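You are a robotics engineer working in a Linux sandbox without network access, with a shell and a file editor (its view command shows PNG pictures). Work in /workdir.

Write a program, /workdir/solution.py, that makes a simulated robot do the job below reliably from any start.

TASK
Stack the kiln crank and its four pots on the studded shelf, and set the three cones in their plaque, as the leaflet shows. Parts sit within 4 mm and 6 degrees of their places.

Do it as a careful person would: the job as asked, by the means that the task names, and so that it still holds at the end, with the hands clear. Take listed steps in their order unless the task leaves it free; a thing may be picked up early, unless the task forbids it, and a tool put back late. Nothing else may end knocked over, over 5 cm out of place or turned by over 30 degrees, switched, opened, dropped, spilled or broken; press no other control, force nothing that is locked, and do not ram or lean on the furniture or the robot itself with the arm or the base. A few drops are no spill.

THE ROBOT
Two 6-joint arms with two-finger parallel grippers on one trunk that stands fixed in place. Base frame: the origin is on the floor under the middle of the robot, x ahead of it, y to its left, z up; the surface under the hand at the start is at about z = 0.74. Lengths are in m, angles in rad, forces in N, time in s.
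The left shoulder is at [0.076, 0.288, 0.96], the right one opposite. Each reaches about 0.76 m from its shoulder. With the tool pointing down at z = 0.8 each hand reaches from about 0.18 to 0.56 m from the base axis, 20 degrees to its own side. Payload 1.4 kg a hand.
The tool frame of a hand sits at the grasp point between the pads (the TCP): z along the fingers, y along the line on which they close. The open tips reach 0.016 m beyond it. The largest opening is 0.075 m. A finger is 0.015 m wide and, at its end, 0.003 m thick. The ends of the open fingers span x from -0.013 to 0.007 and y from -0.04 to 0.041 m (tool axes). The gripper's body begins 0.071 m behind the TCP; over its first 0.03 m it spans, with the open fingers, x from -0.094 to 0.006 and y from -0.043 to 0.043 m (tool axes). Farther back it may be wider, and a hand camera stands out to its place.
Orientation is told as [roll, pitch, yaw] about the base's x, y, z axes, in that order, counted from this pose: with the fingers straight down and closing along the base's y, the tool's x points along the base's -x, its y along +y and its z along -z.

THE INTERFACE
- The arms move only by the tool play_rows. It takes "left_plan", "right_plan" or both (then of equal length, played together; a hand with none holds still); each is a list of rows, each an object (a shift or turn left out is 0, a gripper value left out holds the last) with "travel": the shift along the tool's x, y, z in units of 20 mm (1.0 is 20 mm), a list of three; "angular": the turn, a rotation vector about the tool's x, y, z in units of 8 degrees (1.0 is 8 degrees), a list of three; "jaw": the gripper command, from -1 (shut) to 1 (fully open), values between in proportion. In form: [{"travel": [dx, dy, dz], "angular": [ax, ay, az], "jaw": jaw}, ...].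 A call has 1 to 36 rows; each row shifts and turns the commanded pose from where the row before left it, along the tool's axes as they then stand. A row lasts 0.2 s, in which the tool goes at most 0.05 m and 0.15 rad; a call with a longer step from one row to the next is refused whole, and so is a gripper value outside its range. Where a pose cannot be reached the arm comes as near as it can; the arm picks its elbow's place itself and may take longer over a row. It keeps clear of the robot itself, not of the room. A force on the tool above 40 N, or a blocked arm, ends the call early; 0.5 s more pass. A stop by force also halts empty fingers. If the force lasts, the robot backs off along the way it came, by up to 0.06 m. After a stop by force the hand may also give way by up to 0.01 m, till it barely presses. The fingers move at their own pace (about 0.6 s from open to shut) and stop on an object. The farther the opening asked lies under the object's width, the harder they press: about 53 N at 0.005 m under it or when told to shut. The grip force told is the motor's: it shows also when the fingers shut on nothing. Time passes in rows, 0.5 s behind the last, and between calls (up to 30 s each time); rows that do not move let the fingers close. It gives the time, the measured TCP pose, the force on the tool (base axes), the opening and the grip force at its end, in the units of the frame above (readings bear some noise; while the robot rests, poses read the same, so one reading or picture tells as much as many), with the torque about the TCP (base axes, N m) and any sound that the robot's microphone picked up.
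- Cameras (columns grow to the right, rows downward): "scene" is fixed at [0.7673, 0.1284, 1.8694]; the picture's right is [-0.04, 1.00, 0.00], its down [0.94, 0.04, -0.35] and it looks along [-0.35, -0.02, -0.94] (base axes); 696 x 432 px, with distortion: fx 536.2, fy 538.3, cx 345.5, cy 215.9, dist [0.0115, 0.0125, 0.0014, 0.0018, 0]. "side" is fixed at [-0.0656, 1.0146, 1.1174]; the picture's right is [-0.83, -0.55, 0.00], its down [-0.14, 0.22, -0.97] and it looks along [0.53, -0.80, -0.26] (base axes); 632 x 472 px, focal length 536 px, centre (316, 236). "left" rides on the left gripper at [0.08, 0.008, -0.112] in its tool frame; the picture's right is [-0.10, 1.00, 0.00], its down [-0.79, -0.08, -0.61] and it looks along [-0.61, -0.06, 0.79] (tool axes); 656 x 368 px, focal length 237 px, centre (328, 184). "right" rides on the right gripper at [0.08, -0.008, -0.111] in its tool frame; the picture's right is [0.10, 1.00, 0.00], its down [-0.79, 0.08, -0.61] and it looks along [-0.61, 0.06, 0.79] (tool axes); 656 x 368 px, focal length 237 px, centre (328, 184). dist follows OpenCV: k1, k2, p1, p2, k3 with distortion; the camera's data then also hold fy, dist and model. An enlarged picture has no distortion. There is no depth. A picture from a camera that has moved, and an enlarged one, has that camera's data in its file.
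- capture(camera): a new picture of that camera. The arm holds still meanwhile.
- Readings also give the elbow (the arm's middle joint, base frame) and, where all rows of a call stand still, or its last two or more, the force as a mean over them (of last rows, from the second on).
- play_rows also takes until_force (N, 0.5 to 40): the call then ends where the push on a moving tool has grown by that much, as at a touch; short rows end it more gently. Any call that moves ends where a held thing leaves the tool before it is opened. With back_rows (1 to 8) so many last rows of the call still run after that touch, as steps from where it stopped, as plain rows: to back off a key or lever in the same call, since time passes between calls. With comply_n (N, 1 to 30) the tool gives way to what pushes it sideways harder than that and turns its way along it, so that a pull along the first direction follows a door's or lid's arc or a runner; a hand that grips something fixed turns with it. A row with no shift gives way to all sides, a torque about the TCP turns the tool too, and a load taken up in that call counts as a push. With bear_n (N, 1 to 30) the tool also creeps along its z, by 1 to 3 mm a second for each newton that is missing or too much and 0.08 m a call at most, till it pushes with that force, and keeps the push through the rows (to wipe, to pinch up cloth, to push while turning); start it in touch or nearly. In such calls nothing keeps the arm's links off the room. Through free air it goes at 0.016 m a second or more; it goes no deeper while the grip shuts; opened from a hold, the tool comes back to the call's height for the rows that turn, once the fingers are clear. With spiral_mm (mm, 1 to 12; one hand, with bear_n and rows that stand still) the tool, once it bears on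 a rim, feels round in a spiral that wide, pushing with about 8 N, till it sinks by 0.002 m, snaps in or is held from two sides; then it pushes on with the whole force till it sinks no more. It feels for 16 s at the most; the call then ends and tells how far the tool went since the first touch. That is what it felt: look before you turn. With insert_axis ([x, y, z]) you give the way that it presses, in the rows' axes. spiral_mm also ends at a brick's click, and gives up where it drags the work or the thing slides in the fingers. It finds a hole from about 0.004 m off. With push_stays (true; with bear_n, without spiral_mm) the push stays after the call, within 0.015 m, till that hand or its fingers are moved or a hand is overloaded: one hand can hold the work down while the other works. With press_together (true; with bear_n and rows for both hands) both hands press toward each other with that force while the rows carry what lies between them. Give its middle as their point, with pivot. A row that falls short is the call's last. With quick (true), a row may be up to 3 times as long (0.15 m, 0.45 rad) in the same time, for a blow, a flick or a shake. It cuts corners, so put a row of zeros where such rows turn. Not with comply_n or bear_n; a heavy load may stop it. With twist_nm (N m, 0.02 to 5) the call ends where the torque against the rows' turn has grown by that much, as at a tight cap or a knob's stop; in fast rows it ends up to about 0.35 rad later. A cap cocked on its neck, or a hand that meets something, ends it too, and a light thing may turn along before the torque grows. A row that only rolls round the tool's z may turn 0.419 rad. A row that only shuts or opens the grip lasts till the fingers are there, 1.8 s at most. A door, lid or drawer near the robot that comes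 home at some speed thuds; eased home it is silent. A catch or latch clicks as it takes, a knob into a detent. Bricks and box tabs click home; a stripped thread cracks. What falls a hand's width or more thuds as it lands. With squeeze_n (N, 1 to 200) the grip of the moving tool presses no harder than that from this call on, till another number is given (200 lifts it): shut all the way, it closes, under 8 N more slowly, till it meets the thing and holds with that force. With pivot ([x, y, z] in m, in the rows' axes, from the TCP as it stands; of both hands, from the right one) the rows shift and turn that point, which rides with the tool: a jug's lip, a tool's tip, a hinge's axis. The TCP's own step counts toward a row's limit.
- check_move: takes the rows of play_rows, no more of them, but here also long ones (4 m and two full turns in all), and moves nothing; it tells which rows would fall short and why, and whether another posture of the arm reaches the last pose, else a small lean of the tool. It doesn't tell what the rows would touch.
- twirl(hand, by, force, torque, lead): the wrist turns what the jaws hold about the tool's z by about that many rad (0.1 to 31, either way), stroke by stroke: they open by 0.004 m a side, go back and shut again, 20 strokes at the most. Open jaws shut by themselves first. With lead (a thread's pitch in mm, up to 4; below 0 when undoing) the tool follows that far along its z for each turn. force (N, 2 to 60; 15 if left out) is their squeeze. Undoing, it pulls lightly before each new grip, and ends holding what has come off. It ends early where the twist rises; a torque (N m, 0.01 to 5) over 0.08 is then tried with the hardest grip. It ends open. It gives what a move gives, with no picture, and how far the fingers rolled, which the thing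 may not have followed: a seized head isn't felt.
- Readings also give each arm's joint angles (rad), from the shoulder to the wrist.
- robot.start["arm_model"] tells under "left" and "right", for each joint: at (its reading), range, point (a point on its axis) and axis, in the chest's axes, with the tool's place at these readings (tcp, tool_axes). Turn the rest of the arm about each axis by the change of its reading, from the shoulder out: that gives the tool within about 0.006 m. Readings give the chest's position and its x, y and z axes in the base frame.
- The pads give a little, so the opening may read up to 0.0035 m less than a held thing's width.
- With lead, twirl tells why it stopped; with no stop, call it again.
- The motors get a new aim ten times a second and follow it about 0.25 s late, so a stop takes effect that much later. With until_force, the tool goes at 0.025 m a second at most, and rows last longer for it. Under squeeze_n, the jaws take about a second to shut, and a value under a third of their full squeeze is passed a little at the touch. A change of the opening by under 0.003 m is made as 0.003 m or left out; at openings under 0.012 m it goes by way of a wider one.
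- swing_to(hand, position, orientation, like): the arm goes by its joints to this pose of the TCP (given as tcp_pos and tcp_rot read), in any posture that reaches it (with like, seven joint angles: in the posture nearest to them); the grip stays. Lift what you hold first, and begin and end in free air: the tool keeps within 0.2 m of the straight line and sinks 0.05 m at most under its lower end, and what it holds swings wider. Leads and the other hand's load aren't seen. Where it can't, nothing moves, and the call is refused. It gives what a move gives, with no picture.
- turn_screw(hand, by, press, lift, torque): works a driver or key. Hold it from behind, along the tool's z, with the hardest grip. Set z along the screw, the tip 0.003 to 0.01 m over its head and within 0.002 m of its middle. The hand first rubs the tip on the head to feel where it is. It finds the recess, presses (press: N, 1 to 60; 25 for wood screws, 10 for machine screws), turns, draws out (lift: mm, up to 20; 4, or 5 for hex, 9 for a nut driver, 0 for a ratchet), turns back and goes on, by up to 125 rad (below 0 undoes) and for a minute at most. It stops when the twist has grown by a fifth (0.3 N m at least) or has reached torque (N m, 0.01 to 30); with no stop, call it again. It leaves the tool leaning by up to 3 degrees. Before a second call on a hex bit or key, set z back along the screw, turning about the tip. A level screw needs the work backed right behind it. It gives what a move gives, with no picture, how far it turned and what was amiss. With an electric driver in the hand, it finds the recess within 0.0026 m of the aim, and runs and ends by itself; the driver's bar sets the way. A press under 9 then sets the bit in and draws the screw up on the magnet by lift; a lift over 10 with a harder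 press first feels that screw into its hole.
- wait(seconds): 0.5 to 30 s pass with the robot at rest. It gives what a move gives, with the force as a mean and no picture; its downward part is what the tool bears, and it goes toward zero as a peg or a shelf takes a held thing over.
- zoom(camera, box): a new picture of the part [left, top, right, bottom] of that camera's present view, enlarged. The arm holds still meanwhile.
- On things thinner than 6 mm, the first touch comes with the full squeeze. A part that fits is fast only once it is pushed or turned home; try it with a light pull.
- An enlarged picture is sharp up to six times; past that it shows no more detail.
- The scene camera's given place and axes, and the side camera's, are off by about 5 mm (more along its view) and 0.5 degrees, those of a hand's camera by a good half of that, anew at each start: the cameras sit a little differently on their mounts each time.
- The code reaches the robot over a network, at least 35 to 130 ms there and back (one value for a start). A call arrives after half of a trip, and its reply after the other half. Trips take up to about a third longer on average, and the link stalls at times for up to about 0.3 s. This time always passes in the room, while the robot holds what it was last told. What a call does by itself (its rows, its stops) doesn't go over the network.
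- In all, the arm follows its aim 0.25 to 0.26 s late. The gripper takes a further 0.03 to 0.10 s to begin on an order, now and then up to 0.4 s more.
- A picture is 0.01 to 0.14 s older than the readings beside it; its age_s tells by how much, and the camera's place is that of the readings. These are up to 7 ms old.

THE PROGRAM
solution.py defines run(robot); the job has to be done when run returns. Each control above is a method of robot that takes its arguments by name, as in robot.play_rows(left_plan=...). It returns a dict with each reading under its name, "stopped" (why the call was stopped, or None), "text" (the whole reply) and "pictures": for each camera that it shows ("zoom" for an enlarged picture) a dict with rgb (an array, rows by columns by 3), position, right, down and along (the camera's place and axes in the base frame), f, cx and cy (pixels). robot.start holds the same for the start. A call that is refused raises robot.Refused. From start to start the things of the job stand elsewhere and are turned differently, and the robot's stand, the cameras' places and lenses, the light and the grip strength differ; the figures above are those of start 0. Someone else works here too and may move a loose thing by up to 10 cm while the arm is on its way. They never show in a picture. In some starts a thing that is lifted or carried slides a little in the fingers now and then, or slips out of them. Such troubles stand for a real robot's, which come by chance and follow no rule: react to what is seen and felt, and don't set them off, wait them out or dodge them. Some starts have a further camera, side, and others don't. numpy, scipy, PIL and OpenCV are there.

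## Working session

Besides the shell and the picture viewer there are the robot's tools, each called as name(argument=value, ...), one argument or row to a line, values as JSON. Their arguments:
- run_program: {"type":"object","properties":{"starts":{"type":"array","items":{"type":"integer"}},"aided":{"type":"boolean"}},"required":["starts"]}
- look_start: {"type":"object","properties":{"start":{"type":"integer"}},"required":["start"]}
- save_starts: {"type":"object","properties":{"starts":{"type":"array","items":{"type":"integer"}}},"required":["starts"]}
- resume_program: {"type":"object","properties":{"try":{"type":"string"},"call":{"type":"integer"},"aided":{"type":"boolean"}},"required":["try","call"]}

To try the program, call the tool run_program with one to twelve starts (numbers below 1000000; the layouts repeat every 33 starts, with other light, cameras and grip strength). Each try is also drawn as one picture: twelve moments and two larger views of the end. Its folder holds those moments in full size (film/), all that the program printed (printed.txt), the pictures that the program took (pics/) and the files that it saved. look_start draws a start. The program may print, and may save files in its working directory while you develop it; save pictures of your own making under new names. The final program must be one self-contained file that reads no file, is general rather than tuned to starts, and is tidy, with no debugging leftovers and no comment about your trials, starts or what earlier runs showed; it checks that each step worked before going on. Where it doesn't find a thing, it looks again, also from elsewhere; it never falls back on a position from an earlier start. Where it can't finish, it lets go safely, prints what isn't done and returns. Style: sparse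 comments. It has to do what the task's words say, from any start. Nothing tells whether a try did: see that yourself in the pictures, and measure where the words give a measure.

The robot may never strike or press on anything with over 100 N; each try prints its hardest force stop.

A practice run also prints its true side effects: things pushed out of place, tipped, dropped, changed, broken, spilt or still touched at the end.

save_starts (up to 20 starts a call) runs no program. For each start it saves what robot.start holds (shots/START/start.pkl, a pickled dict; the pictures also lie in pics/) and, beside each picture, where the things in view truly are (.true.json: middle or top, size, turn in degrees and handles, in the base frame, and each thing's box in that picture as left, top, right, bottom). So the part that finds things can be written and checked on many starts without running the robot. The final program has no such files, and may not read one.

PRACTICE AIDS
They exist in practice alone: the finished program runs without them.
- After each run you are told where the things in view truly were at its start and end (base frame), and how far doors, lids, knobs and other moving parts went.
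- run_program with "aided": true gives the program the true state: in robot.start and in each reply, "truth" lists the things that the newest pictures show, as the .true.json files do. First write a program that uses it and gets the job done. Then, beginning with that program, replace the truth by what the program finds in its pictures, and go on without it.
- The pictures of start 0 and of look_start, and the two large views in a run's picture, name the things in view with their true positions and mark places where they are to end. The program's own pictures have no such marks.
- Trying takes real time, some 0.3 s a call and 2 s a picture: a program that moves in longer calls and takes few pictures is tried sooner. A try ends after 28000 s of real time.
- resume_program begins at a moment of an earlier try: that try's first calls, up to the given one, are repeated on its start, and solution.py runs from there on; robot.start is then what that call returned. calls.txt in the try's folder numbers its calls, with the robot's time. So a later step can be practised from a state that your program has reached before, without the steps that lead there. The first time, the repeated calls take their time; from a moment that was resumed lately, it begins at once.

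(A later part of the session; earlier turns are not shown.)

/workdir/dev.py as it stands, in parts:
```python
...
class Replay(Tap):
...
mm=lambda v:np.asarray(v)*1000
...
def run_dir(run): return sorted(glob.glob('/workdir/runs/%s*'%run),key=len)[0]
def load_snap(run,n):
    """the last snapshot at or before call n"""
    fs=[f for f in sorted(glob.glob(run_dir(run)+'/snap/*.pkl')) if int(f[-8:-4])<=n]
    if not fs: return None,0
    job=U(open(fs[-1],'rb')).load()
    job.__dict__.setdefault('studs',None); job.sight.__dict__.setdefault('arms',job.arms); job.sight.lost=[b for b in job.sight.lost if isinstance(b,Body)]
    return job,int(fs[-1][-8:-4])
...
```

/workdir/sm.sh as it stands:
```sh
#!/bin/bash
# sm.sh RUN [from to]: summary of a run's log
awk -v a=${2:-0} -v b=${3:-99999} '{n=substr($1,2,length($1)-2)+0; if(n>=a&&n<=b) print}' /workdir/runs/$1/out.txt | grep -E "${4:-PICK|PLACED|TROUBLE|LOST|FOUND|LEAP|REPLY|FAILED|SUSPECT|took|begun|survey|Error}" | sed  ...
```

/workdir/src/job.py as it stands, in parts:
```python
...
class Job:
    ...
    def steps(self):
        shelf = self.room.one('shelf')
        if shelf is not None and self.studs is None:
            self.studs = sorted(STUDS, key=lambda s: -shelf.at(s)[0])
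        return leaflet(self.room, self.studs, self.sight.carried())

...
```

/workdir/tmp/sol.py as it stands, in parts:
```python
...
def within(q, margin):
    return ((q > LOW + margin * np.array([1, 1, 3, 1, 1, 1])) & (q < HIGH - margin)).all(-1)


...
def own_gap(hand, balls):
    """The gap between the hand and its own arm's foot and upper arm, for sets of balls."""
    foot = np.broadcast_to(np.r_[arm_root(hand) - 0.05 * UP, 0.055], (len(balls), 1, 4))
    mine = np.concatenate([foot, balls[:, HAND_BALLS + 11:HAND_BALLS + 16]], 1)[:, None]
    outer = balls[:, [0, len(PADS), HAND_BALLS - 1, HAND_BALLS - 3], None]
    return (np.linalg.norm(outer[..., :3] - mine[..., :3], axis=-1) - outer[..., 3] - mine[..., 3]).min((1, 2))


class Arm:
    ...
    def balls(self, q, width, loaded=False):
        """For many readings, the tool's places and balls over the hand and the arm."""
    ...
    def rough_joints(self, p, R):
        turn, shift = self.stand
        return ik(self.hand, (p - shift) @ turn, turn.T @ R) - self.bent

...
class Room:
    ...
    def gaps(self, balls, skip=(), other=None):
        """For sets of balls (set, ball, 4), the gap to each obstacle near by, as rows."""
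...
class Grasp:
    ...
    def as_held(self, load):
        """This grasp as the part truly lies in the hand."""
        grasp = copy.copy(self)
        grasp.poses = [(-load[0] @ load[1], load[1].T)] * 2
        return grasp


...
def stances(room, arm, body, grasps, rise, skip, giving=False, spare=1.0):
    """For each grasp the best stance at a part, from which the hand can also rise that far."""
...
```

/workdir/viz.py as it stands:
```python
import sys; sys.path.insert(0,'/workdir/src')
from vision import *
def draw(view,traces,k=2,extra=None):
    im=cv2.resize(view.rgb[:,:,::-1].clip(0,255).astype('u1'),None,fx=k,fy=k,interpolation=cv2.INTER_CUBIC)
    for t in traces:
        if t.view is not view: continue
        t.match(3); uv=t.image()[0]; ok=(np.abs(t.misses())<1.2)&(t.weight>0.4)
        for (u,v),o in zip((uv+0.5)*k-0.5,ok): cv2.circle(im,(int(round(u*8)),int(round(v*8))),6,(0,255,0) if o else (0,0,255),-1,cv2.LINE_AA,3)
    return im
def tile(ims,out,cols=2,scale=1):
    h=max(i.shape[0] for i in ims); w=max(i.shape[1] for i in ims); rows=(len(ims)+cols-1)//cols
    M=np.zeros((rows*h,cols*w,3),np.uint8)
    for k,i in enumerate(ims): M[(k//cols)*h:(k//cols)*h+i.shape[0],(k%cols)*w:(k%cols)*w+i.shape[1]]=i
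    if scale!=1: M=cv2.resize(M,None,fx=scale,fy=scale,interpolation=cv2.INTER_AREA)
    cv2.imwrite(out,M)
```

```bash
cd /workdir && ./sm.sh 018_start13 280 900 | head -150
```

```text
[294] PLACED short [0.7 0.6 0. ] vs shelf [60.7 -35.7 98. ] yaw -0.0 t=623
[294] PICK setter left [553. 454.6 740. ] -> [648.9 46. 878. ] tilt 50 pt [0. 44. 6.] cost 0.2+0.6
[325] look l [0.5 0.6 0.9 -1. -0.2 0. ] 0.37/2693 setter [0. 0. 0. 0. 0. 0.] 0.10/936 SUSPECT [('setter', '0.10/936')] 9s
[325] TROUBLE the setter is not where it was
[328] look l [-1.3 0.6 -0.3 0.9 0.7 -1.7] 0.49/553 SUSPECT [('setter', '0.15/185')] 3s
[328] LOST setter [652.9 43.9 878. ]
[336] FOUND setter [664.3 258.9 740. ] lean 0
[338] look l [0.5 -0. 0.4 -0.5 -0.6 0.1] 0.79/1212 SUSPECT [('short', '0.13/45')] 2s
[340] look l [-0.1 0.4 -0.2 0.5 0.7 0.3] 0.77/1087 SUSPECT [('short', '0.12/59')] 3s
[340] LOST short [721.6 42.8 838. ]
[340] FOUND short [758.6 36.9 740. ] lean 0
[340] PICK short right [428.1 -400.5 740. ] -> [421.5 -42.5 740. ] tilt 10 pt [0. 0. 26.] cost 0.0+0.0
[375] PLACED short [-0.7 -0.5 0. ] vs shelf [98.4 -223.8 0. ] yaw -0.0 t=776
[375] PICK short left [420.8 -43. 740. ] -> [720.3 43. 838. ] tilt 65 pt [0. 0. 49.] cost 0.5+0.5
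[382] look l [-0.1 0.7 0.7 0.6 0.5 -1.1] 0.64/2491 short [0.1 1.2 0. 0. 0. 0. ] 0.68/427 SUSPECT [('short', '0.09/31')] 6s
[386] look l [0.4 -0.3 1.4 0.6 2.5 0.8] 0.71/2417 short [-0.3 -0.4 0. 0. 0. 0. ] 0.85/417 SUSPECT [('short', '0.14/29')] 7s
[391] look l [0.2 -0.4 -0.3 -0.7 0.7 0.5] 0.75/2237 short [1. -1.3 0.8 -18.6 -12.9 0.1] 0.86/332 SUSPECT [('short', '0.25/8'), ('short', '0.37/47')] 6s
[392] look l [0.1 -0. 0. 0.2 0.3 0. ] 0.72/1217 short [0.8 -0.9 0.8 -13.2 -10.2 0.1] 0.88/87 SUSPECT [('short', '0.26/8'), ('short', '0.39/48')] 4s
[400] LOST short [609.8 -14.9 838. ]
[400] FOUND short [634.1 94.3 756. ] lean 0
[403] look r [-0.1 0.1 0.1 1. -0.4 -0.6] 0.86/1590 SUSPECT [('short', '0.20/37'), ('short', '0.42/66')] 2s
[405] look r [-0.3 0.6 0.1 -0.3 0.1 1.2] 0.79/1845 SUSPECT [('short', '0.14/55'), ('short', '0.34/102')] 3s
[405] LOST short [634.1 94.3 756. ]
[405] LOST short [616.2 110. 838. ]
[415] FOUND short [543.3 100.2 756. ] lean 0
[417] look r [0. -0.1 0.1 0.1 0.3 0.3] 0.89/944 SUSPECT [('short', '0.00/4')] 2s
[417] FOUND short [573.5 -260. 752.4] lean 90
[419] look r [-0.4 0.5 -0.2 -0.8 0.9 0.4] 0.78/1416 SUSPECT [('short', '0.11/68'), ('short', '0.07/36')] 8s
[419] LOST short [543.9 99.4 756. ]
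[419] FOUND short [783.4 151.3 740. ] lean 0
[421] look r [-0.1 0.3 -0.2 0.1 0.6 0.5] 0.77/394 SUSPECT [('short', '0.10/39')] 2s
[421] LOST short [573.5 -260. 752.4]
[450] PLACED short [-297.8 -86.5 -98. ] vs shelf [101.3 -219.2 0. ] yaw -0.0 t=1033
[451] FOUND short [519.4 -151.8 752.4] lean 90
[462] look r [0.2 0.3 -0.2 -0.1 0.3 -0.2] 0.86/1646 SUSPECT [('short', '0.17/27'), ('short', '0.16/40')] 2s
[462] LOST short [519.2 -152. 752.4]
[462] FOUND short [569.3 -256. 752.4] lean 90
[464] look r [-0.3 0.9 -0.1 -0.6 0.5 -0.2] 0.86/1104 SUSPECT [('short', '0.00/0')] 2s
[468] look l [0.1 -0.1 -0.5 0.7 -1. -0.1] 0.76/1186 SUSPECT [('short', '0.28/55')] 2s
[468] LOST short [784.1 151.8 740. ]
[489] look r [-0. 0.4 0.4 -0.5 -0.1 -1.3] 0.77/1287 SUSPECT [('short', '0.07/36')] 4s
[491] look r [-0.2 0.6 0.2 0.1 0.8 2.3] 0.86/674 SUSPECT [('short', '0.07/49')] 4s
[493] look r [0.1 0.6 0.4 0.2 -0.3 0.2] 0.82/664 SUSPECT [('short', '0.07/36')] 2s
[493] LOST short [569.3 -255.9 752.4]
[493] PICK pink left [649.6 42.7 838. ] -> [647.3 45.6 838. ] tilt 54 pt [0. 0. 17.] cost 1.6+1.5
[500] look l [-0.4 0.5 -0.3 0.1 -0.7 -0.4] 0.54/1296 pink [0.4 0. 0. 0. 0. 0. ] 0.54/796 SUSPECT [('short', '0.26/35')] 5s
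[504] LEAP setter [-2.9 2.7 0. ] [0. 0. 0.2] 0.15->0.53/287
[505] look FAILED left
[507] look FAILED left
[507] TROUBLE the left camera does not show what was expected
[510] look l [-0.1 -0.1 0.1 -0.2 -0. -0.2] 0.46/252 SUSPECT [('short', '0.40/64')] 2s
[521] look r [-0.2 0.3 -0.2 0.9 0.5 -0.6] 0.89/1081 SUSPECT [('pink', '0.00/0')] 2s
[523] look r [-0. -0.1 -0.3 -0.2 0.8 0.1] 0.87/1588 SUSPECT [('pink', '0.81/11')] 2s
[523] FOUND short [568.1 -255.2 752.4] lean 90
[525] look r [-0.1 -0. -0.4 -0.9 0.6 0.1] 0.79/1709 SUSPECT [('pink', '0.50/124')] 4s
[529] look l [0.1 -0.6 0.1 0.2 0.1 -0.5] 0.87/1202 SUSPECT [('pink', '0.00/0')] 2s
[529] FOUND short [790.9 17.5 756. ] lean 0
[531] look l [0.2 0.6 -0.9 1.5 -1.4 0.4] 0.73/1234 SUSPECT [('pink', '0.53/169'), ('short', '0.00/3')] 2s
[534] look r [0.3 0. -0.1 -0.5 -0.4 -0.9] 0.64/967 SUSPECT [('pink', '0.22/21'), ('short', '0.10/62')] 2s
[539] look l [-0.7 0.4 -0.1 -0. 0.1 0.2] 0.73/1134 SUSPECT [('pink', '0.33/6'), ('short', '0.36/28')] 3s
[539] LOST short [787.9 14.7 756. ]
[541] look l [0. -0.7 0.5 0.7 -0.9 -1.2] 0.86/970 SUSPECT [('pink', '0.50/17')] 2s
[546] look r [-0.3 0.5 0.1 -0.6 -0. -0. ] 0.77/1298 SUSPECT [('short', '0.08/33')] 2s
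[546] PICK pink right [648.9 43.2 838. ] -> [646.1 47.6 838. ] tilt 59 pt [0. 0. 17.] cost 2.2+1.5
[550] look r [0.6 -0.6 -0. 1.9 -1.9 -1.8] 0.53/1659 pink [-0.5 -0.2 0. 0. 0. 0. ] 0.58/803 SUSPECT [('short', '0.05/81')] 6s
[555] look r [0.2 0.3 1.9 2.4 -2. -1.1] 0.57/1555 pink [-0. 0. 0. 0. 0. 0.] 0.60/822 SUSPECT [('short', '0.06/40')] 4s
[558] TROUBLE the fingers closed to 0.000 m on the pink
[561] LEAP pink [-12.5 14.4 0. ] [0. 0. 0.] 0.19->0.65/197
[561] look r [0.3 -0.1 -0.8 -1.7 -0.7 -1. ] 0.63/665 SUSPECT [('short', '0.06/40')] 2s
[569] LOST short [755.7 36.8 740. ]
[572] look r [-0.2 0.2 0.2 0.3 0.1 0.6] 0.86/1087 SUSPECT [('short', '0.19/30')] 2s
[574] look r [0.2 -0.9 0.1 -0.2 -0.1 -1.6] 0.86/979 SUSPECT [('short', '0.00/1')] 1s
[576] look r [-0.1 0.8 0.4 -0.7 -0.3 0.7] 0.83/801 SUSPECT [('short', '0.21/26')] 2s
[580] look l [-0.3 0.2 -0.1 0.6 0.5 0.3] 0.88/1188 SUSPECT [('short', '0.00/0')] 1s
[584] look r [-0.2 0.2 0.1 -0.1 0.4 0.5] 0.85/644 SUSPECT [('short', '0.07/48')] 2s
[584] LOST short [569.5 -254.7 752.4]
[584] FOUND short [720.2 -133.4 740. ] lean 0
[590] look l [-0.8 0.5 0.1 -0.3 -0.2 -0.2] 0.77/1091 SUSPECT [('pink', '0.17/36')] 2s
[596] look r [-0.1 0.1 0.4 0.4 -1. 0.2] 0.71/828 SUSPECT [('short', '0.19/39')] 2s
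[598] look r [0.1 0.3 0.4 0. 0.1 0.8] 0.71/448 SUSPECT [('short', '0.11/60')] 1s
[598] PICK pink left [635.6 56.7 838. ] -> [647. 46.5 838. ] tilt 50 pt [0. 0. 17.] cost 3.1+1.5
[609] look l [-0.1 0.4 0.1 -0.7 -0.7 1.7] 0.62/2361 pink [0. 0. 0. 0. 0. 0.] 0.34/780 SUSPECT [('pink', '0.34/780')] 5s
[609] TROUBLE the pink is not where it was
[620] FOUND short [632.6 -51.5 756. ] lean 0
[623] look r [-0.3 -0. -0.1 0.8 0.1 0.9] 0.83/1667 SUSPECT [('short', '0.14/38')] 3s
[625] look r [-0.3 0.1 -0.1 -0.6 0.5 0.3] 0.84/1121 SUSPECT [('short', '0.21/52')] 2s
[625] LOST short [632.6 -51.5 756. ]
[625] FOUND short [619.5 -6.2 838. ] lean 0
[627] look r [-0.2 -0. 0.4 0. 0.2 -0.1] 0.88/1628 SUSPECT [('short', '0.05/11')] 1s
[631] look l [-0.1 0.1 -0.1 0.3 1. 0.8] 0.88/1205 SUSPECT [('short', '0.10/17')] 1s
[634] look r [-0.1 0.4 0.1 -0.3 -0.5 0.1] 0.80/1194 SUSPECT [('short', '0.23/83')] 1s
[634] LOST short [619.2 -5.9 838. ]
[634] FOUND short [780.8 153.7 740. ] lean 0
[634] FOUND short [608.7 -12.2 838. ] lean 0
[634] PICK pink left [637.1 56. 838. ] -> [647.7 45.9 838. ] tilt 46 pt [0. 0. 17.] cost 4.3+1.6
[644] look l [-0.3 -0.3 -0.8 -0.8 0.3 0.7] 0.75/2509 pink [-1.1 1. 0. 0. 0. 0. ] 0.68/792 SUSPECT [('short', '0.26/103')] 7s
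[648] look l [-0.9 0.1 0.3 0.5 -2.2 -0.4] 0.74/2413 pink [0.2 0.3 -0.5 3.9 1.5 0.4] 0.78/723 SUSPECT [('short', '0.20/138'), ('short', '0.44/55')] 4s
[649] look l [0. -0. 0.6 -0.2 -0.3 -0.1] 0.84/1226 pink [-0.1 0.2 -0.5 4.9 4.7 0.1] 0.86/166 SUSPECT [('short', '0.29/29'), ('short', '0.43/53')] 3s
[657] LOST short [719. -134.2 740. ]
[657] FOUND short [539.7 113.8 768.4] lean 90
[660] look r [0. -0.3 -0.4 -0.7 0.8 0.1] 0.90/1675 SUSPECT [('short', '0.50/2')] 2s
[662] look r [-0.6 0.4 -0.4 -0.2 0.3 0.6] 0.86/816 SUSPECT [('short', '0.00/0')] 2s
[664] look r [-0.3 0.6 0.1 -0. 0.2 0.5] 0.91/607 SUSPECT [('short', '0.00/0')] 1s
[666] look r [-0.4 -0.4 -0. 0.5 0.8 0.2] 0.89/1612 SUSPECT [('short', '0.38/24')] 2s
[666] LOST short [780.1 153.9 740. ]
[666] FOUND short [784.4 41.7 740. ] lean 0
[672] look l [-0. 0.5 -0.5 0.4 -0.6 -0. ] 0.73/2171 pink [0.2 0.1 -0.5 -3.7 -5.4 0.2] 0.83/602 SUSPECT [('short', '0.07/159')] 4s
[675] look l [-0.2 0.1 -0.2 -0.2 0.1 0.9] 0.73/2022 pink [0.1 0.4 -0.5 -3.4 -7.1 0.5] 0.79/710 SUSPECT [('short', '0.10/162')] 3s
[682] look l [-0.3 -0. -0.1 0.3 0. 0.2] 0.72/2063 pink [1. -1.2 0. 0. 0. 0. ] 0.83/794 SUSPECT [('short', '0.06/202')] 3s
[682] PLACED pink [2.8 -2.2 0. ] vs shelf [2.9 2.9 98. ] yaw 0.0 t=1830
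[683] look l [-0.1 0.1 0.1 0.2 0.1 0.2] 0.81/920 SUSPECT [('short', '0.10/51')] 2s
[691] LOST short [784. 41.9 740. ]
[691] FOUND short [757.6 157. 752.4] lean 90
[693] PICK pink left [650.1 43.9 838. ] -> [647.8 46.1 838. ] tilt 46 pt [0. 0. 17.] cost 5.6+1.6
[718] PLACED pink [1.4 -0.9 0. ] vs shelf [1.3 1.8 98. ] yaw 0.0 t=1885
[718] PICK short left [421.5 -43. 740. ] -> [720. 43.3 838. ] tilt 65 pt [0. 0. 49.] cost 1.5+0.4
[749] PLACED short [0.4 0.6 0. ] vs shelf [-1.3 74. 98. ] yaw -0.0 t=1929
[749] PICK short right [700.5 -151.5 740. ] -> [614.1 110. 838. ] tilt 54 pt [0. 0. 26.] cost 0.5+1.0
[783] PLACED short [1.3 0.5 0. ] vs shelf [-63.3 -34.9 98. ] yaw 0.0 t=1982
[783] PICK setter left [663.7 258.5 740. ] -> [647.8 46.2 878. ] tilt 46 pt [0. 44. 6.] cost 2.4+1.1
[805] look l [-0.1 -0.3 -0.2 1.6 -0.9 -0.6] 0.53/2199 setter [0.5 -0.8 1. 2. 6.3 0. ] 0.66/831 SUSPECT [('setter', '0.13/685')] 6s
[805] TROUBLE the setter is not where it was
[808] look l [0.2 0.5 -0.5 2. 0.8 0. ] 0.67/1218 setter [0.2 -0. 1.1 2.3 5.3 2.7] 0.76/190 SUSPECT [('setter', '0.05/213')] 2s
[808] LOST setter [664. 258.9 740. ]
[816] FOUND setter [726.2 -92.5 740. ] lean 0
[836] LEAP pink [1.2 -4.2 0. ] [0. 0. 0.] 0.41->0.85/42
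[837] PLACED setter [1.4 -1.7 0. ] vs shelf [2.6 1.7 138. ] yaw -0.1 t=2068
[837] PICK green right [580.3 -360.9 740. ] -> [648.4 45.8 890. ] tilt 54 pt [0. 0. 17.] cost 0.5+3.3
[866] PLACED green [1.1 1.3 0. ] vs shelf [-0.5 1.8 150. ] yaw 0.0 t=2109
[866] PICK short right [567.5 -255.2 740. ] -> [421.5 -42.5 740. ] tilt 20 pt [0. 0. 26.] cost 0.5+0.0
[873] LEAP rack [0. -0.2 0. ] [-0. -0. -180.] 0.79->0.91/80
[881] LEAP rack [-0. 0. 0.] [0. 0. 180.] 0.77->0.95/283
[891] PLACED short [-1.5 -0.4 0. ] vs shelf [98.9 -223.3 0. ] yaw -0.0 t=2160
[891] PICK short left [420. -42.9 740. ] -> [720.2 42.5 890. ] tilt 65 pt [0. 0. 49.] cost 1.5+1.0
```

```bash
cd /workdir && ./sm.sh 018_start9 170 270 "." | head -130; cat potmove.py; cat pics.py
```

```text
[170] look l [-0.1 0.1 0. 0.2 -0.2 -0.9] 0.90/2078 tall [-0.5 0.2 0. 0. 0. 0. ] 0.84/495 3s
[170] PLACED tall [0.2 0.5 0. ] vs shelf [62. -36.2 16. ] yaw 0.0 t=361
[170] PICK tall left [407.9 224.2 740. ] -> [544. 319.1 756. ] tilt 20 pt [0. 0. 56.] cost 0.0+0.0
[174] look l [-0.2 0.4 0.4 0.7 0.1 0.2] 0.85/2848 tall [-0.4 -0.2 0. 0. 0. 0. ] 0.77/493 5s
[175] shift miss [-0.1 -0.6 0.8] [3.5 2.2 2.6] F [-0.2 -0.7 1.1]
[175] settle [-0.1 -0.6 0.8] in 0
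[176] shift miss [1.1 -1.9 0.6] [-2.7 -1.5 -2.3] F [0.6 -0.2 0.8]
[178] look l [-0.3 -0.4 -0.1 0.4 -0.1 -1.9] 0.85/2884 tall [0.4 -0.2 0. 0. 0. 0. ] 0.81/452 7s
[179] shift miss [-0.9 0. -1.4] [1.6 4.1 -1.2] F [-0.8 0.4 0.5]
[180] shift miss [0.3 -0.1 0.3] [1.1 -3.3 -1.9] F [0.8 0.9 0.8]
[180] settle [0.3 -0.1 0.3] in 2
[181] grip 24.1 27.9
[182] shift miss [2.5 -0.4 1.6] [-0.4 -15.4 0. ] F [-0.7 -0.2 -2.7]
[184] look l [-0.1 0.4 0. 0.7 0. 1. ] 0.86/2879 tall [0.7 -0.4 0.3 -5.7 -1.9 0.2] 0.80/364 4s
[187] look l [0.1 -0.1 -0.4 -0.8 -0.1 0. ] 0.92/2224 tall [0.7 -0.2 0.2 -5.4 1.3 0.2] 0.83/319 4s
[188] shift miss [-0.5 0.7 -0.2] [-1.5 4.6 -0.2] F [2.1 -0.7 1.3]
[190] look l [0.3 -0.2 0.1 -0.2 -0.8 0. ] 0.91/2094 tall [0.6 -0.2 0.2 -5.2 1.8 0.2] 0.82/335 3s
[191] shift miss [0.3 0.4 0.8] [5. 2.6 -0.7] F [5.3 -0.2 -1.1]
[191] settle [0.2 0.7 0.8] in 1
[192] shift miss [-0.1 -0.2 -0.9] [0.2 4.9 -1.2] F [-0.7 0.1 -0.5]
[193] shift miss [-0.4 -0.2 -0.7] [0.1 -0.9 -1.5] F [-1.4 -0.7 0.5]
[194] shift miss [-0. -0.2 -0. ] [0.2 1.5 -2. ] F [0.5 0.7 -1.2]
[194] release at [544.2 319.6 756. ] force [0.5 0.7 -1.2]
[196] shift miss [-0.8 0.1 0.2] [0.9 -0.9 -0.1] F [-0.8 -0.2 0. ]
[198] look l [-0.1 -0. -0.1 0.3 -0.4 -0.5] 0.90/2125 tall [-1.1 0.1 0. 0. 0. 0. ] 0.82/494 3s
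[198] PLACED tall [-0.5 0.6 0. ] vs shelf [-62.7 -36.5 16. ] yaw -0.0 t=407
[198] PICK setter left [404.8 456.2 740. ] -> [581.1 257.7 826. ] tilt 35 pt [0. 44. 6.] cost 0.0+0.0
[202] look l [0.9 -0.9 0.2 1.9 0. -0.7] 0.86/2124 setter [0.5 -0.6 0. 0. 0. 2.3] 0.97/614 3s
[203] shift miss [1.5 1.5 1.2] [1.5 -8.6 -0.8] F [0.4 0.7 0.3]
[204] shift miss [-2.8 -0.2 -1.1] [-4.7 10.5 1.3] F [2.9 1.2 -0.9]
[205] shift miss [1.5 0.7 1.1] [4.2 -2. 0.5] F [-0.9 -0.9 0.5]
[205] settle [1.5 0.7 1.1] in 2
[206] shift miss [1.9 -0. 0.8] [-0.1 -7.1 -2. ] F [-0.6 -0.6 1.2]
[208] look l [0.2 0.2 0. 0.2 0.7 0.8] 0.90/2588 setter [0.3 -0. 0. 0. 0. -0.7] 0.94/1282 4s
[209] shift miss [-1.9 -0.5 -1.2] [0.6 7.3 3.2] F [-1.4 -0.1 2. ]
[210] shift miss [2. 0.1 0.8] [1.8 -5.6 -0.3] F [-2. -0.8 0.6]
[211] shift miss [-2.9 -1.2 -2. ] [-3.5 8.5 0.7] F [-1.7 -1. 0.7]
[212] shift miss [1.6 0.6 0.5] [-1.2 -5.7 -0.3] F [0.9 0.7 -0.6]
[213] shift miss [-2.2 -0.1 -1.2] [-0.8 6.9 3.5] F [-0.3 0.3 0.4]
[214] shift miss [2.1 0.6 1.5] [1.4 -6.8 -6.1] F [-1.7 -1.7 0.4]
[214] settle [2.1 0.6 1.5] in 6
[215] grip 21.4 44.6
[216] shift miss [3.6 2.7 4.4] [9.2 -17.3 1.1] F [0.3 -1.1 -2.1]
[218] look l [0.1 -0.1 -0.5 0.7 1. -0.3] 0.75/2641 setter [0.1 0.4 0.3 -2.2 -2.8 -7.2] 0.65/1205 3s
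[221] look l [-0.1 0.2 -0.6 0.1 1. 0.2] 0.74/2414 setter [0.1 0.4 0.3 -3.8 -2.8 -8.9] 0.63/1211 4s
[222] shift miss [1.6 0.3 0.1] [1.7 -2.2 -1.1] F [1.2 0.2 -1.1]
[224] look l [0.1 -0. -0.4 0.4 0.7 0.3] 0.75/2342 setter [0.1 0.4 0.3 -1.1 -3.2 -5.5] 0.68/1201 5s
[225] shift miss [0.1 -0.3 -0. ] [-3. 2.2 -2.4] F [-0.9 -0.3 -1.7]
[225] settle [0. -0.3 0.1] in 1
[226] shift miss [-0.2 -0.4 0.3] [-3.1 2.4 -2.5] F [-0.8 0.4 -0.3]
[226] release at [440.7 458.4 739.6] force [-0.8 0.4 -0.3]
[228] shift miss [-0.1 0. -0.2] [0.5 1.9 0.2] F [-2. -1.3 -1.3]
[230] look l [0.3 -0. 0.6 1. 0. -1. ] 0.91/1986 setter [-5.2 -1.6 0. 0. 0. 1.9] 0.98/523 3s
[230] PLACED setter [-140.4 200.7 -86. ] vs shelf [-200.5 -136.2 0. ] yaw 2.3 t=450
[230] PICK setter left [440.8 458.4 740. ] -> [581.3 257.5 826. ] tilt 35 pt [0. 44. 6.] cost 0.0+0.0
[234] look l [0.1 -0.2 0.1 0. 0.5 -0.5] 0.90/2177 setter [0.1 -0.2 0. 0. 0. 0.3] 0.97/743 3s
[235] shift miss [0.4 0.9 1. ] [-1.2 -7.1 3.9] F [-2.2 -0.5 0.6]
[235] settle [0.4 0.9 1. ] in 0
[236] shift miss [-1.2 1.1 -0.2] [4.6 -1.1 6.7] F [0.3 -0.3 0.6]
[238] look l [0. -0.1 0.1 0.1 0. 0.2] 0.89/2344 setter [0.2 -0. 0. 0. 0. 0.1] 0.94/1201 4s
[239] shift miss [-0.2 -1. 0.6] [4.1 2.5 -1.4] F [-1.5 -0.4 1.2]
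[239] settle [-0.2 -1. 0.6] in 1
[240] grip 21.4 44.8
[241] shift miss [4. 1. 5.1] [5.7 -21.1 -0.9] F [0.2 0.1 -3.1]
[243] look l [0. -0.5 -0.6 -0.6 1.1 -0.5] 0.73/2437 setter [0.3 0.2 -0.3 -6.1 0.7 -5. ] 0.64/1185 3s
[246] look l [-0.1 0.6 0.1 0.6 -0. 0.4] 0.75/2405 setter [1. 0.2 -0.6 -9.6 0.4 -14. ] 0.65/1190 4s
[247] shift miss [0.5 0.3 -1. ] [0.9 -2. 3.8] F [-1.1 -0.7 -0.9]
[249] look l [0. 0. 0. 0.1 0.6 0.4] 0.74/2339 setter [0.1 0.1 -0.2 -0.4 -0.8 0.8] 0.68/1179 4s
[250] shift miss [-1.2 1.1 -0.4] [-1.4 7.1 -2.9] F [-0.5 0.6 -1.8]
[251] shift miss [-1.2 -0.4 -0.4] [-1.3 -2.6 1.5] F [-0.7 0.1 -0.8]
[252] shift miss [-0.1 -0.1 0.3] [-3.5 0.2 1.4] F [3.5 0.8 -1.8]
[252] settle [-0.1 -0.2 0.3] in 3
[253] shift miss [-0.6 -0.2 -1.4] [-3.1 3.3 0. ] F [-0.2 0.1 -1. ]
[254] shift miss [-0.3 -0.1 -1.1] [-1.8 2.1 1.1] F [0.1 -0.3 -0.6]
[254] release at [440.8 458.2 740. ] force [0.1 -0.3 -0.6]
[256] shift miss [-0.7 -1. -0.4] [-3.3 3.1 -3.6] F [-0.3 -1.1 0. ]
[258] look l [0.1 0. 0.3 0.6 0.1 -0.7] 0.89/2046 setter [-1.3 -0.1 0. 0. 0. 2.5] 0.98/585 3s
[258] PLACED setter [-141. 200.7 -86. ] vs shelf [-200.8 -136. 0. ] yaw 2.1 t=487
[258] PICK setter left [440.3 458.2 740. ] -> [581.4 257.4 826. ] tilt 35 pt [0. 44. 6.] cost 0.0+0.0
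[262] look l [0.1 0.3 0. 0.7 0.4 0.3] 0.89/2088 setter [0. 0.1 0. 0. 0. -0.8] 0.97/650 4s
[263] shift miss [0.2 0.1 0.8] [-0.9 0.4 0. ] F [0. -0.5 0.5]
[263] settle [0.2 0.1 0.8] in 0
[264] shift miss [-0.1 0.1 -0.4] [-0.9 0.6 0.1] F [0.7 -0.2 0.6]
[266] look l [0.1 -0. 0.1 0.7 0. 0.4] 0.89/2378 setter [0.3 -0.2 0. 0. 0. 0.5] 0.94/1223 3s
[267] shift miss [0.8 0.2 0.5] [0.9 -4.5 -0.3] F [-0.9 0. 1.6]
[267] settle [0.8 0.2 0.5] in 1
[268] grip 21.1 44.4
[269] shift miss [3.9 1.3 4.5] [5.8 -16.2 -1.7] F [-0.5 -0.6 -3. ]
# moves of placed pots (truth), with the step that was going on
import sys,re,numpy as np; from dev import read_log,run_dir; from truth import NAMES
for run in sys.argv[1:]:
    last={}; picks=[(int(m[1]),m[2],m[3]) for m in (re.match(r'\[(\d+)\] PICK (\w+) (\w)',l) for l in open(run_dir(run)+'/out.txt')) if m]; out=[]
    for i,(n,kw,r) in enumerate(read_log(run_dir(run)+'/log.pkl',())):
        if not r['pictures']: continue
        doing=([k+h for c,k,h in picks if c<i] or [''])[-1]
        for t in r.get('truth') or []:
            k=NAMES.get(t['name']); c=np.r_[np.array(t['centre'])*1000,t['yaw']]
            if k not in('blue','pink','green'): continue
            if k in last and abs(c[2]-{'blue':784,'pink':853,'green':905}[k])<1.5 and abs(c[2]-last[k][0][2])<1.5:
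                d=c-last[k][0]
                if np.hypot(*d[:2])>1.5 or abs(d[3])>1.5: out.append('%s %d-%d (%d,%d,%d°) %s'%(k,last[k][1],i,round(d[0]),round(d[1]),d[3],doing))
            last[k]=(c,i)
    print(run,'; '.join(out))
# pics.py RUN out cols scale n1 n2 ...: montage of the logged pictures of these calls
import sys,glob; from dev import read_log; import cv2,numpy as np
from viz import tile
run,out,cols,scale=sys.argv[1:5]; want=list(map(int,sys.argv[5:])); ims={}
for i,(n,kw,r) in enumerate(read_log(glob.glob('runs/%s*/log.pkl'%run)[0],want)):
    if i in want and n!='start':
        for p in r['pictures'].values():
            im=np.ascontiguousarray(p['rgb'][:,:,2::-1]); cv2.putText(im,str(i),(4,18),0,0.6,(0,255,255),2); ims[i]=im
    if i>=max(want): break
tile([ims[i] for i in want if i in ims],out,int(cols),float(scale))
```

```bash
cd /workdir && ls runs && python potmove.py $(ls runs | grep -E "^01[0-8]") 2>&1 | cut -c1-300; cat exp5.py
```

```text
003_start19
004_start19
005_start0
006_start0
007_start0
008_start0
009_start0
010_start0
011_start0
012_start0
012_start1
012_start2
013_start0
014_start0
015_start1
015_start2
015_start3
015_start4
015_start5
015_start6
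016_start2
017_start1
017_start13
017_start2
017_start3
017_start4
017_start5
017_start6
017_start7
018_start10
018_start13
018_start19
018_start4
018_start6
018_start7
018_start8
018_start9
019_start4
020_start4
021_start4
022_start4
010_start0 
011_start0 
012_start0 
012_start1 
012_start2 
Traceback (most recent call last):
  File "/workdir/potmove.py", line 4, in <module>
    last={}; picks=[(int(m[1]),m[2],m[3]) for m in (re.match(r'\[(\d+)\] PICK (\w+) (\w)',l) for l in open(run_dir(run)+'/out.txt')) if m]; out=[]
                                                                                                      ~~~~^^^^^^^^^^^^^^^^^^^^^^^^^
FileNotFoundError: [Errno 2] No such file or directory: '/workdir/runs/013_start0/out.txt'
# repeated set-downs of the second setter with different releases
import sys; sys.path.insert(0,'/workdir')
import dev; from dev import *
from truth import NAMES
def state(robot,arm):
    r=robot.capture(camera=arm.hand); S=[]
    for t in r['truth']:
        k=NAMES[t['name']]; c=np.array(t['centre'])*1000
        if k in('pink','green','tall','short','setter') and c[2]>795: S.append((k,c,t['yaw']))
    return S
def diff(A,B):
    out=[]
    for k,c,y in A:
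        m=[(np.linalg.norm(c-c2),c2,y2) for k2,c2,y2 in B if k2==k]
        if not m: continue
        d,c2,y2=min(m,key=lambda x:x[0]); dy=(y2-y+180)%360-180
        if k=='setter' and c[2]>870: out.append('top%s'%(c2-c).round().astype(int).tolist()+'z%d'%round(c[2]))
        elif d>1.8 or abs(dy)>2.5: out.append('%s%d:%.0f/%d'%(k[:2],c[2],d,dy))
    return ' '.join(out)
def make(plan,seed=0):
    def experiment(job,arm,robot):
        rng=np.random.default_rng(seed); body=arm.held; goal=[g for g,p in job.steps() if p is None][0]
        R=rz(goal.yaw+wrap(body.yaw-goal.yaw+0,2*math.pi/3)*0+round((body.yaw-goal.yaw)/(2*math.pi/3))*2*math.pi/3)
        loaded,bare=arm.droop.copy(),arm.bare_droop.copy()
        jaw=lambda w:2*w/OPEN-1; C=None
        for n,(v,size) in enumerate(plan):
            a=n*2.399+seed; off=size*np.r_[math.cos(a),math.sin(a),0]
            over=lambda h:arm.tool_for(goal.p+off+h*UP,R)
            arm.droop=loaded; arm.shift(*over(0.006),gain=0)
            arm.shift(*over(0.0),pace=0.15,gain=0)
            if 'hover' not in v:
                arm.droop=bare; arm.shift(*over(-0.002),pace=0.15,gain=0)
            A=state(robot,arm); p0=arm.tool()[0]; ws=[]
            def g(w,s):
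                t=robot.last['time']; arm.play([],jaw=jaw(w),squeeze_n=s); ws.append('%.1f/%.0fN/%.1fs'%(arm.width*1000,arm.squeeze,robot.last['time']-t))
            if 'cage' in v: g(0.0226,45); robot.wait(seconds=0.7)
            if 'slow' in v: g(0,1); g(0.031,1)
            g(0.031,200); p1=arm.tool()[0]
            robot.wait(seconds=1.0); C0,C=C,state(robot,arm)
            say('EXP',n,v,'off',mm(off[:2]),'jump',mm(p1-p0),ws if n%10==0 else '','| pre',diff(C0,A) if C0 else '','| open',diff(A,C))
            top=[(c,y) for k,c,y in C if k=='setter' and abs(c[2]-884)<2]
            if not top or any(k=='pink' and c[2]>854.5 for k,c,y in C): say('EXPLODED'); break
            arm.droop=bare; held=arm.held; arm.held=None; arm.settle(*arm.tool_for(goal.p,R),0.0008,0.0012,tries=2); arm.held=held
            arm.play([],jaw=-1,squeeze_n=5); arm.play([],jaw=-1,squeeze_n=45)
        raise End()
    return experiment
def run(robot,run,call,plan,seed=0):
    exp=make(plan,seed); box={}
    f=Arm.shift
    def shift(arm,p,R,pace=0.4,**k):
        if pace==0.15 and not box.get('on') and arm.held is not None and arm.held.kind=='setter':
            f(arm,p,R,pace,**k); box['on']=1; exp(box['job'],arm,dev.ROBOT)
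        return f(arm,p,R,pace,**k)
    Arm.shift=shift
    g=Job.place
    def place(job,*a): box['job']=job; return g(job,*a)
    Job.place=place
    dev.main(robot,resume=(run,call))
```

```bash
cd /workdir && diff bak/ctx7/job.py src/job.py 2>/dev/null | head -120; ls bak bak/ctx7
```

```text
16c16
< def leaflet(room, skip):
---
> def leaflet(room, studs, skip):
23,24c23
<         over = [b for b in room.bodies if b not in skip and b.p[2] > body.p[2] + 0.003]
<         return 0.01 if any(math.dist(b.p[:2], body.p[:2]) < 0.035 for b in over) else body.slack
---
>         return 0.01 if room.over(body, skip) else body.slack
32d30
<     studs = sorted(STUDS, key=lambda s: -shelf.at(s)[0])
37c35
<         pillars = step(pillar, [toward(p, shelf.at(s + z * UP), 0.0004) for p, s in zip(pegs, studs)], shelf.R)
---
>         pillars = step(pillar, [toward(p, shelf.at(s + z * UP), 0.0006) for p, s in zip(pegs, studs)], shelf.R)
42c40
<         setter = step('setter', [toward(pegs.mean(0), shelf.at(z * UP), 0)], shelf.R @ rz(turn))
---
>         setter = step('setter', [toward(pegs.mean(0), shelf.at(z * UP), 0.0004)], shelf.R @ rz(turn))
55,56d52
<         self.sight = Sight(robot)
<         self.room = self.sight.room
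58c54,56
<         self.robot, self.busy, self.move = robot, self.arms[0], None
---
>         self.sight = Sight(robot, self.arms)
>         self.room = self.sight.room
>         self.robot, self.busy, self.move, self.studs = robot, self.arms[0], None, None
155c153
<         unseen = np.ones(len(spots))
---
>         unseen, against = np.ones(len(spots)), {}
170c168
<                 near = np.exp(-(cdist(spots, hints + sight.lost + [[9, 9, 9]]) / 0.12) ** 2).sum(1)
---
>                 near = np.exp(-(cdist(spots, hints + [b.p for b in sight.lost] + [[9, 9, 9]]) / 0.12) ** 2).sum(1)
177c175
<                 for body in suspects:
---
>                 for body in suspects if attempt or fit.support()[0] > 0.4 else ():
179c177,178
<                     if body in sight.suspects and count > 15 and share < 0.4:
---
>                     against[body] = against.get(body, 0) + count * (count > 15 and share < 0.4)
>                     if body in sight.suspects and against[body] > 65:
180a180,181
>                 if attempt:
>                     sight.recall(fit.views[0], fit.riders)
225c226
<         arm, body, load = give.arm, give.arm.held, give.arm.load
---
>         arm, body, load, planned = give.arm, give.arm.held, give.arm.load, seat().p
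237a239,240
>             if np.linalg.norm(seat().p - planned) > 0.008:
>                 raise Trouble(f'the place for the {body.kind} has shifted')
244,247c247,251
<             arm.shift(*over(0.0), pace=0.15, gain=0)
<             arm.droop = arm.bare_droop
<             arm.shift(*over(-0.002 if guide else -0.0007), pace=0.15, gain=0)
<             off = body.p - seat().p
---
>             for depth in (0, 0.001, 0.002):
>                 arm.shift(*over(-depth), pace=0.15, gain=0)
>                 off = body.p - seat().p
>                 if off[2] < 0.0009:
>                     break
269c273
<         arm.held = None
---
>         arm.held, arm.droop = None, arm.bare_droop
279c283,286
<         return leaflet(self.room, [a.held for a in self.arms])
---
>         shelf = self.room.one('shelf')
>         if shelf is not None and self.studs is None:
>             self.studs = sorted(STUDS, key=lambda s: -shelf.at(s)[0])
>         return leaflet(self.room, self.studs, self.sight.carried())
bak:
ctx6
ctx7
src_a
src_b

bak/ctx7:
__pycache__
arm.py
find.py
job.py
kin.py
plan.py
room.py
shapes.py
sight.py
vision.py
```

```bash
cd /workdir && python potmove.py $(ls runs | grep -E "^01[4-8]") 2>&1 | cut -c1-300; python dev.py 018_start9 198 220 2>&1 | cut -c1-160 | tail -8
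```

```text
014_start0 
015_start1 
015_start2 
015_start3 
015_start4 
015_start5 
015_start6 pink 224-231 (3,3,0°) pinkr
016_start2 
017_start1 
017_start13 
017_start2 
017_start3 green 388-397 (2,0,0°) shortl
017_start4 pink 260-262 (4,-5,8°) shortl; pink 323-325 (3,4,-6°) shortl; pink 416-418 (2,-2,4°) shortl; pink 745-747 (-2,2,-2°) shortl; pink 751-753 (1,-4,4°) shortl; pink 753-755 (2,-14,-347°) shortl; pink 755-757 (8,12,339°) shortl; pink 1073-1086 (1,2,-3°) shortl; pink 1193-1195 (2,-2,4°) shortl
017_start5 
017_start6 
017_start7 pink 324-326 (3,-2,4°) shortl; pink 437-439 (1,1,-3°) shortr; pink 583-591 (-3,-2,4°) setterl
018_start10 
018_start13 pink 317-324 (0,-2,7°) setterl; pink 555-561 (-13,13,5°) pinkr; pink 598-603 (2,0,0°) pinkl; pink 823-836 (1,-4,6°) setterl
018_start19 
018_start4 pink 318-325 (18,4,11°) setterl
018_start6 
018_start7 
018_start8 
018_start9 
[212]     shift miss [1.6 0.6 0.5] [-1.2 -5.7 -0.3] droop [-0.7 -1.7  7.6 -7.2  2.7  3.4] F [ 0.9  0.7 -0.6]
[213]     shift miss [-2.2 -0.1 -1.2] [-0.8  6.9  3.5] droop [-1.5 -2.1  9.5 -5.2  4.8  4.1] F [-0.3  0.3  0.4]
[214]     shift miss [2.1 0.6 1.5] [ 1.4 -6.8 -6.1] droop [-1.7 -2.3  7.2 -6.1  1.9  1.5] F [-1.7 -1.7  0.4]
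[214]   settle [2.1 0.6 1.5] in 6
[215]   grip 21.4 44.6
[216]     shift miss [3.6 2.7 4.4] [  9.2 -17.3   1.1] droop [ -0.3  -9.1   5.3 -16.    3.1   0.7] F [ 0.3 -1.1 -2.1]
[218]   look l [ 0.1 -0.1 -0.5  0.7  1.  -0.3] 0.75/2641  setter [ 0.1  0.4  0.3 -2.2 -2.8 -7.2] 0.65/1205  1s
[221] END of replay zoom zoom
```

```bash
cd /workdir && ls runs/018_start9/snap | tr '\n' ' ' && cat > t.py <<'E'
import dev; from dev import *
dev.ROBOT=Replay(run_dir('018_start9')+'/log.pkl'); dev.OUT=sys.stdout
job,n=load_snap('018_start9',218); print(n)
arm=job.arms[0]; body=arm.held
for g,p in job.steps(): print(g.kind,mm(g.p),p and mm(p.p-g.p),p and p.slack)
goal=job.steps()[-1][0]
grasp=job.move.take.grasp.as_held(arm.load)
print(job.move.setbacks, job.move.goal.p, stances(job.room,arm,goal,[grasp],RISE,[body],True,0.0))
print(stances(job.room,arm,goal,[job.move.take.grasp],RISE,[body],True,0.0))
g=job.move.give
for gr in (grasp,job.move.take.grasp):
  for h in (0,0.016,0.032):
    p=goal.at(rz(g.spin)@gr.poses[1][0])+h*UP; R=goal.R@rz(g.spin)@gr.poses[1][1]
    q=arm.rough_joints(p,R); balls=arm.balls(q[None],np.array([gr.openings[1]]))[1]
    print(h,q,within(q,0.02),mm(job.room.gaps(balls,[body]).ravel()),mm(own_gap('left',balls)),R[2,1])
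E
python t.py
```

```text
0026.pkl 0043.pkl 0088.pkl 0101.pkl 0113.pkl 0128.pkl 0143.pkl 0156.pkl 0170.pkl 0184.pkl 0198.pkl 0218.pkl 0230.pkl 0243.pkl 0258.pkl 0271.pkl 0286.pkl 0300.pkl 0313.pkl 0329.pkl 0343.pkl 0356.pkl 0374.pkl 0387.pkl 0402.pkl 0415.pkl 0429.pkl 0443.pkl 0457.pkl 0470.pkl 0482.pkl 0495.pkl 0511.pkl 0524.pkl 0539.pkl 0552.pkl 0567.pkl 0580.pkl 0598.pkl 0611.pkl 0623.pkl 0638.pkl 0657.pkl 0671.pkl 0687.pkl 0703.pkl 0717.pkl 0731.pkl 0750.pkl 0767.pkl 0787.pkl 0796.pkl 218
blue [580.1 260.  756. ] None None
0 [0.6 0.3 0.8] {}
{}
0 [-0.   nan  nan  nan -0.5 -2.2] False [20. 20. 20. 20. 20. 20. 20.] [nan] 0.002033198954430984
0.016 [-0.   nan  nan  nan -0.5 -2.2] False [20. 20. 20. 20. 20. 20. 20.] [nan] 0.002033198954430984
0.032 [-0.   nan  nan  nan -0.5 -2.2] False [20. 20. 20. 20. 20. 20. 20.] [nan] 0.002033198954430984
0 [-0.1  1.   1.3  0.3  0.1  0. ] True [20.  20.  20.  20.  20.  20.  20.   1.9 -9.1 16.6 13.7  5.7] [282.7] 0.0
0.016 [-0.1  1.   1.3  0.3  0.1  0. ] True [20.  20.  20.  20.  20.  20.  20.  17.9 -5.  16.6 16.6  8.3] [277.2] 0.0
0.032 [-0.1  0.9  1.3  0.4  0.1  0. ] True [20.  20.  20.  20.  20.  20.  20.  -0.9 20.  20.  10.7] [271.5] 0.0
```

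```bash
cd /workdir && cat > t.py <<'E'
import dev; from dev import *
dev.ROBOT=Replay(run_dir('018_start9')+'/log.pkl'); dev.OUT=sys.stdout
for c in (198,218,230,243,258,271,286):
    job,n=load_snap('018_start9',c)
    b=job.room.one('blue'); g=job.steps()[0][0]
    print(n,mm(b.p),mm(b.p-g.p),b.slack,mm(b.doubt),len(job.steps()), mm(job.room.one('shelf').p))
E
python t.py; ./sm.sh 018_start9 43 115 "." | grep -v "shift miss" | head -40;  ./sm.sh 018_start9 258 300
```

```text
198 [582.  257.2 756. ] [ 0.8 -0.5  0. ] 0.0035 [0.4 0.4 0.  0.  0.  0. ] 5 [581.1 257.7 740. ]
218 [582.1 257.2 756. ] [ 2.1 -2.8  0. ] 0.0035 [0.4 0.4 0.  0.  0.  0. ] 1 [580.1 260.  740. ]
230 [582.  257.3 756. ] [ 1.3 -3.2  0. ] 0.0035 [0.4 0.4 0.  0.  0.  0. ] 5 [580.7 260.5 740. ]
243 [581.9 257.4 756. ] [ 1.4 -3.3  0. ] 0.0035 [0.4 0.4 0.  0.  0.  0. ] 1 [580.6 260.7 740. ]
258 [581.9 257.4 756. ] [ 1.1 -3.   0. ] 0.0035 [0.4 0.4 0.  0.  0.  0. ] 5 [580.8 260.5 740. ]
271 [581.8 257.4 756. ] [ 1.  -3.2  0. ] 0.0035 [0.4 0.4 0.  0.  0.  0. ] 5 [580.8 260.6 740. ]
286 [581.6 257.7 756. ] [ 0.8 -0.2  0. ] 0.0035 [0.4 0.4 0.  0.  0.  0. ] 6 [580.8 257.9 740. ]
[43] look l [-0.5 -0.2 -0.5 1.2 0.7 -0.7] 0.85/1426 blue [0.4 -0.1 0.6 -16.8 -29.3 0.3] 0.77/694 4s
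[46] look l [-1. -1.6 0. -1.7 1.7 -0.2] 0.90/1883 blue [0.4 -0. 0.6 -15.4 -30.5 0.2] 0.87/537 3s
[49] look l [0. 0.7 0.1 0.8 -0.4 0.5] 0.86/1786 blue [0.1 0. 0.6 -17.3 -30.5 0.5] 0.83/657 4s
[50] settle [0.1 -0.6 0.9] in 1
[56] look l [0.2 0. 0.1 -0.1 0. 0.9] 0.86/1766 blue [0.1 0. 0.6 -16.9 -30.7 0.1] 0.81/629 4s
[58] settle [0.2 -0.3 0.7] in 2
[64] look l [-0.1 -0.1 0.2 -0.1 -0.9 -0.6] 0.86/1779 blue [0.1 0. 0.6 -17. -30.1 0.4] 0.82/649 4s
[66] settle [0.6 0.4 0.4] in 2
[72] look l [0.1 0.2 0.1 -0. -0.2 0.4] 0.87/1776 blue [0.1 -0. 0.6 -17.4 -30.2 0.3] 0.83/658 4s
[74] settle [0.5 -0.5 0.4] in 2
[80] look l [0. 0.1 -0. -0.1 -0.1 0.4] 0.86/1776 blue [0.1 -0. 0.6 -17.4 -30.2 0.3] 0.82/649 4s
[81] settle [0.3 0. -0.4] in 1
[84] release at [583.9 257.7 757.2] force [-0.4 0. 0.6]
[88] look l [0.3 0.1 0.3 -0.4 -0.6 0.2] 0.86/1780 blue [-1.7 0.1 0. 0. 0. 0. ] 0.81/773 3s
[88] PLACED blue [2.9 0.4 0. ] vs shelf [-0.2 2.6 16. ] yaw 0.0 t=233
[88] PICK blue left [584.1 257.7 756. ] -> [581.4 257.4 756. ] tilt 28 pt [0. 0. 38.] cost 0.0+0.0
[92] look l [0.2 0.1 -0.8 -0.9 -0.4 1.4] 0.86/1804 blue [-0.3 0. 0. 0. 0. 0. ] 0.78/770 3s
[93] settle [0.1 -1. -0.5] in 0
[96] look l [-0.4 0.1 -0.1 -0.3 0.7 -0. ] 0.83/1751 blue [0.1 -0.1 0. 0. 0. 0. ] 0.73/802 4s
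[97] settle [-0.5 -0.3 -0.5] in 1
[98] grip 52.0 27.8
[101] look l [-0.2 -0.2 0.1 0. -0.1 -0.1] 0.87/1672 blue [-0.5 -0.1 -0.2 -6.7 7.8 0.4] 0.76/673 3s
[104] look l [0.2 -0.1 0.5 -0.5 0. -0.1] 0.87/1737 blue [-0.5 -0.1 -0.3 -6.5 8.7 0.2] 0.77/574 4s
[107] look l [-0.1 0.3 0.4 0.6 0.4 -0. ] 0.83/1685 blue [-0.6 -0.1 -0.3 -6.5 9.2 0.3] 0.75/640 3s
[108] settle [0.1 0.2 -0.4] in 1
[109] release at [581.3 257.4 756.6] force [0.4 0.4 0.5]
[113] look l [0.4 -0. 0.8 -0.5 -1.7 -0.3] 0.70/1822 blue [-2.5 0.1 0. 0. 0. 0. ] 0.66/778 3s
[113] PLACED blue [-0.4 -0.1 0. ] vs shelf [0.2 0.6 16. ] yaw 0.0 t=271
[113] PICK tall left [610.9 118.8 740. ] -> [652.4 258.9 756. ] tilt 41 pt [0. 0. 56.] cost 0.0+0.0
[258] PLACED setter [-141. 200.7 -86. ] vs shelf [-200.8 -136. 0. ] yaw 2.1 t=487
[258] PICK setter left [440.3 458.2 740. ] -> [581.4 257.4 826. ] tilt 35 pt [0. 44. 6.] cost 0.0+0.0
[286] PLACED setter [-1.4 -0. 0. ] vs shelf [0.5 -0.8 86. ] yaw -0.1 t=526
[286] PICK pink right [670.9 -210. 740. ] -> [390.5 -54.5 740. ] tilt 41 pt [0. 0. 17.] cost 0.0+0.2
```

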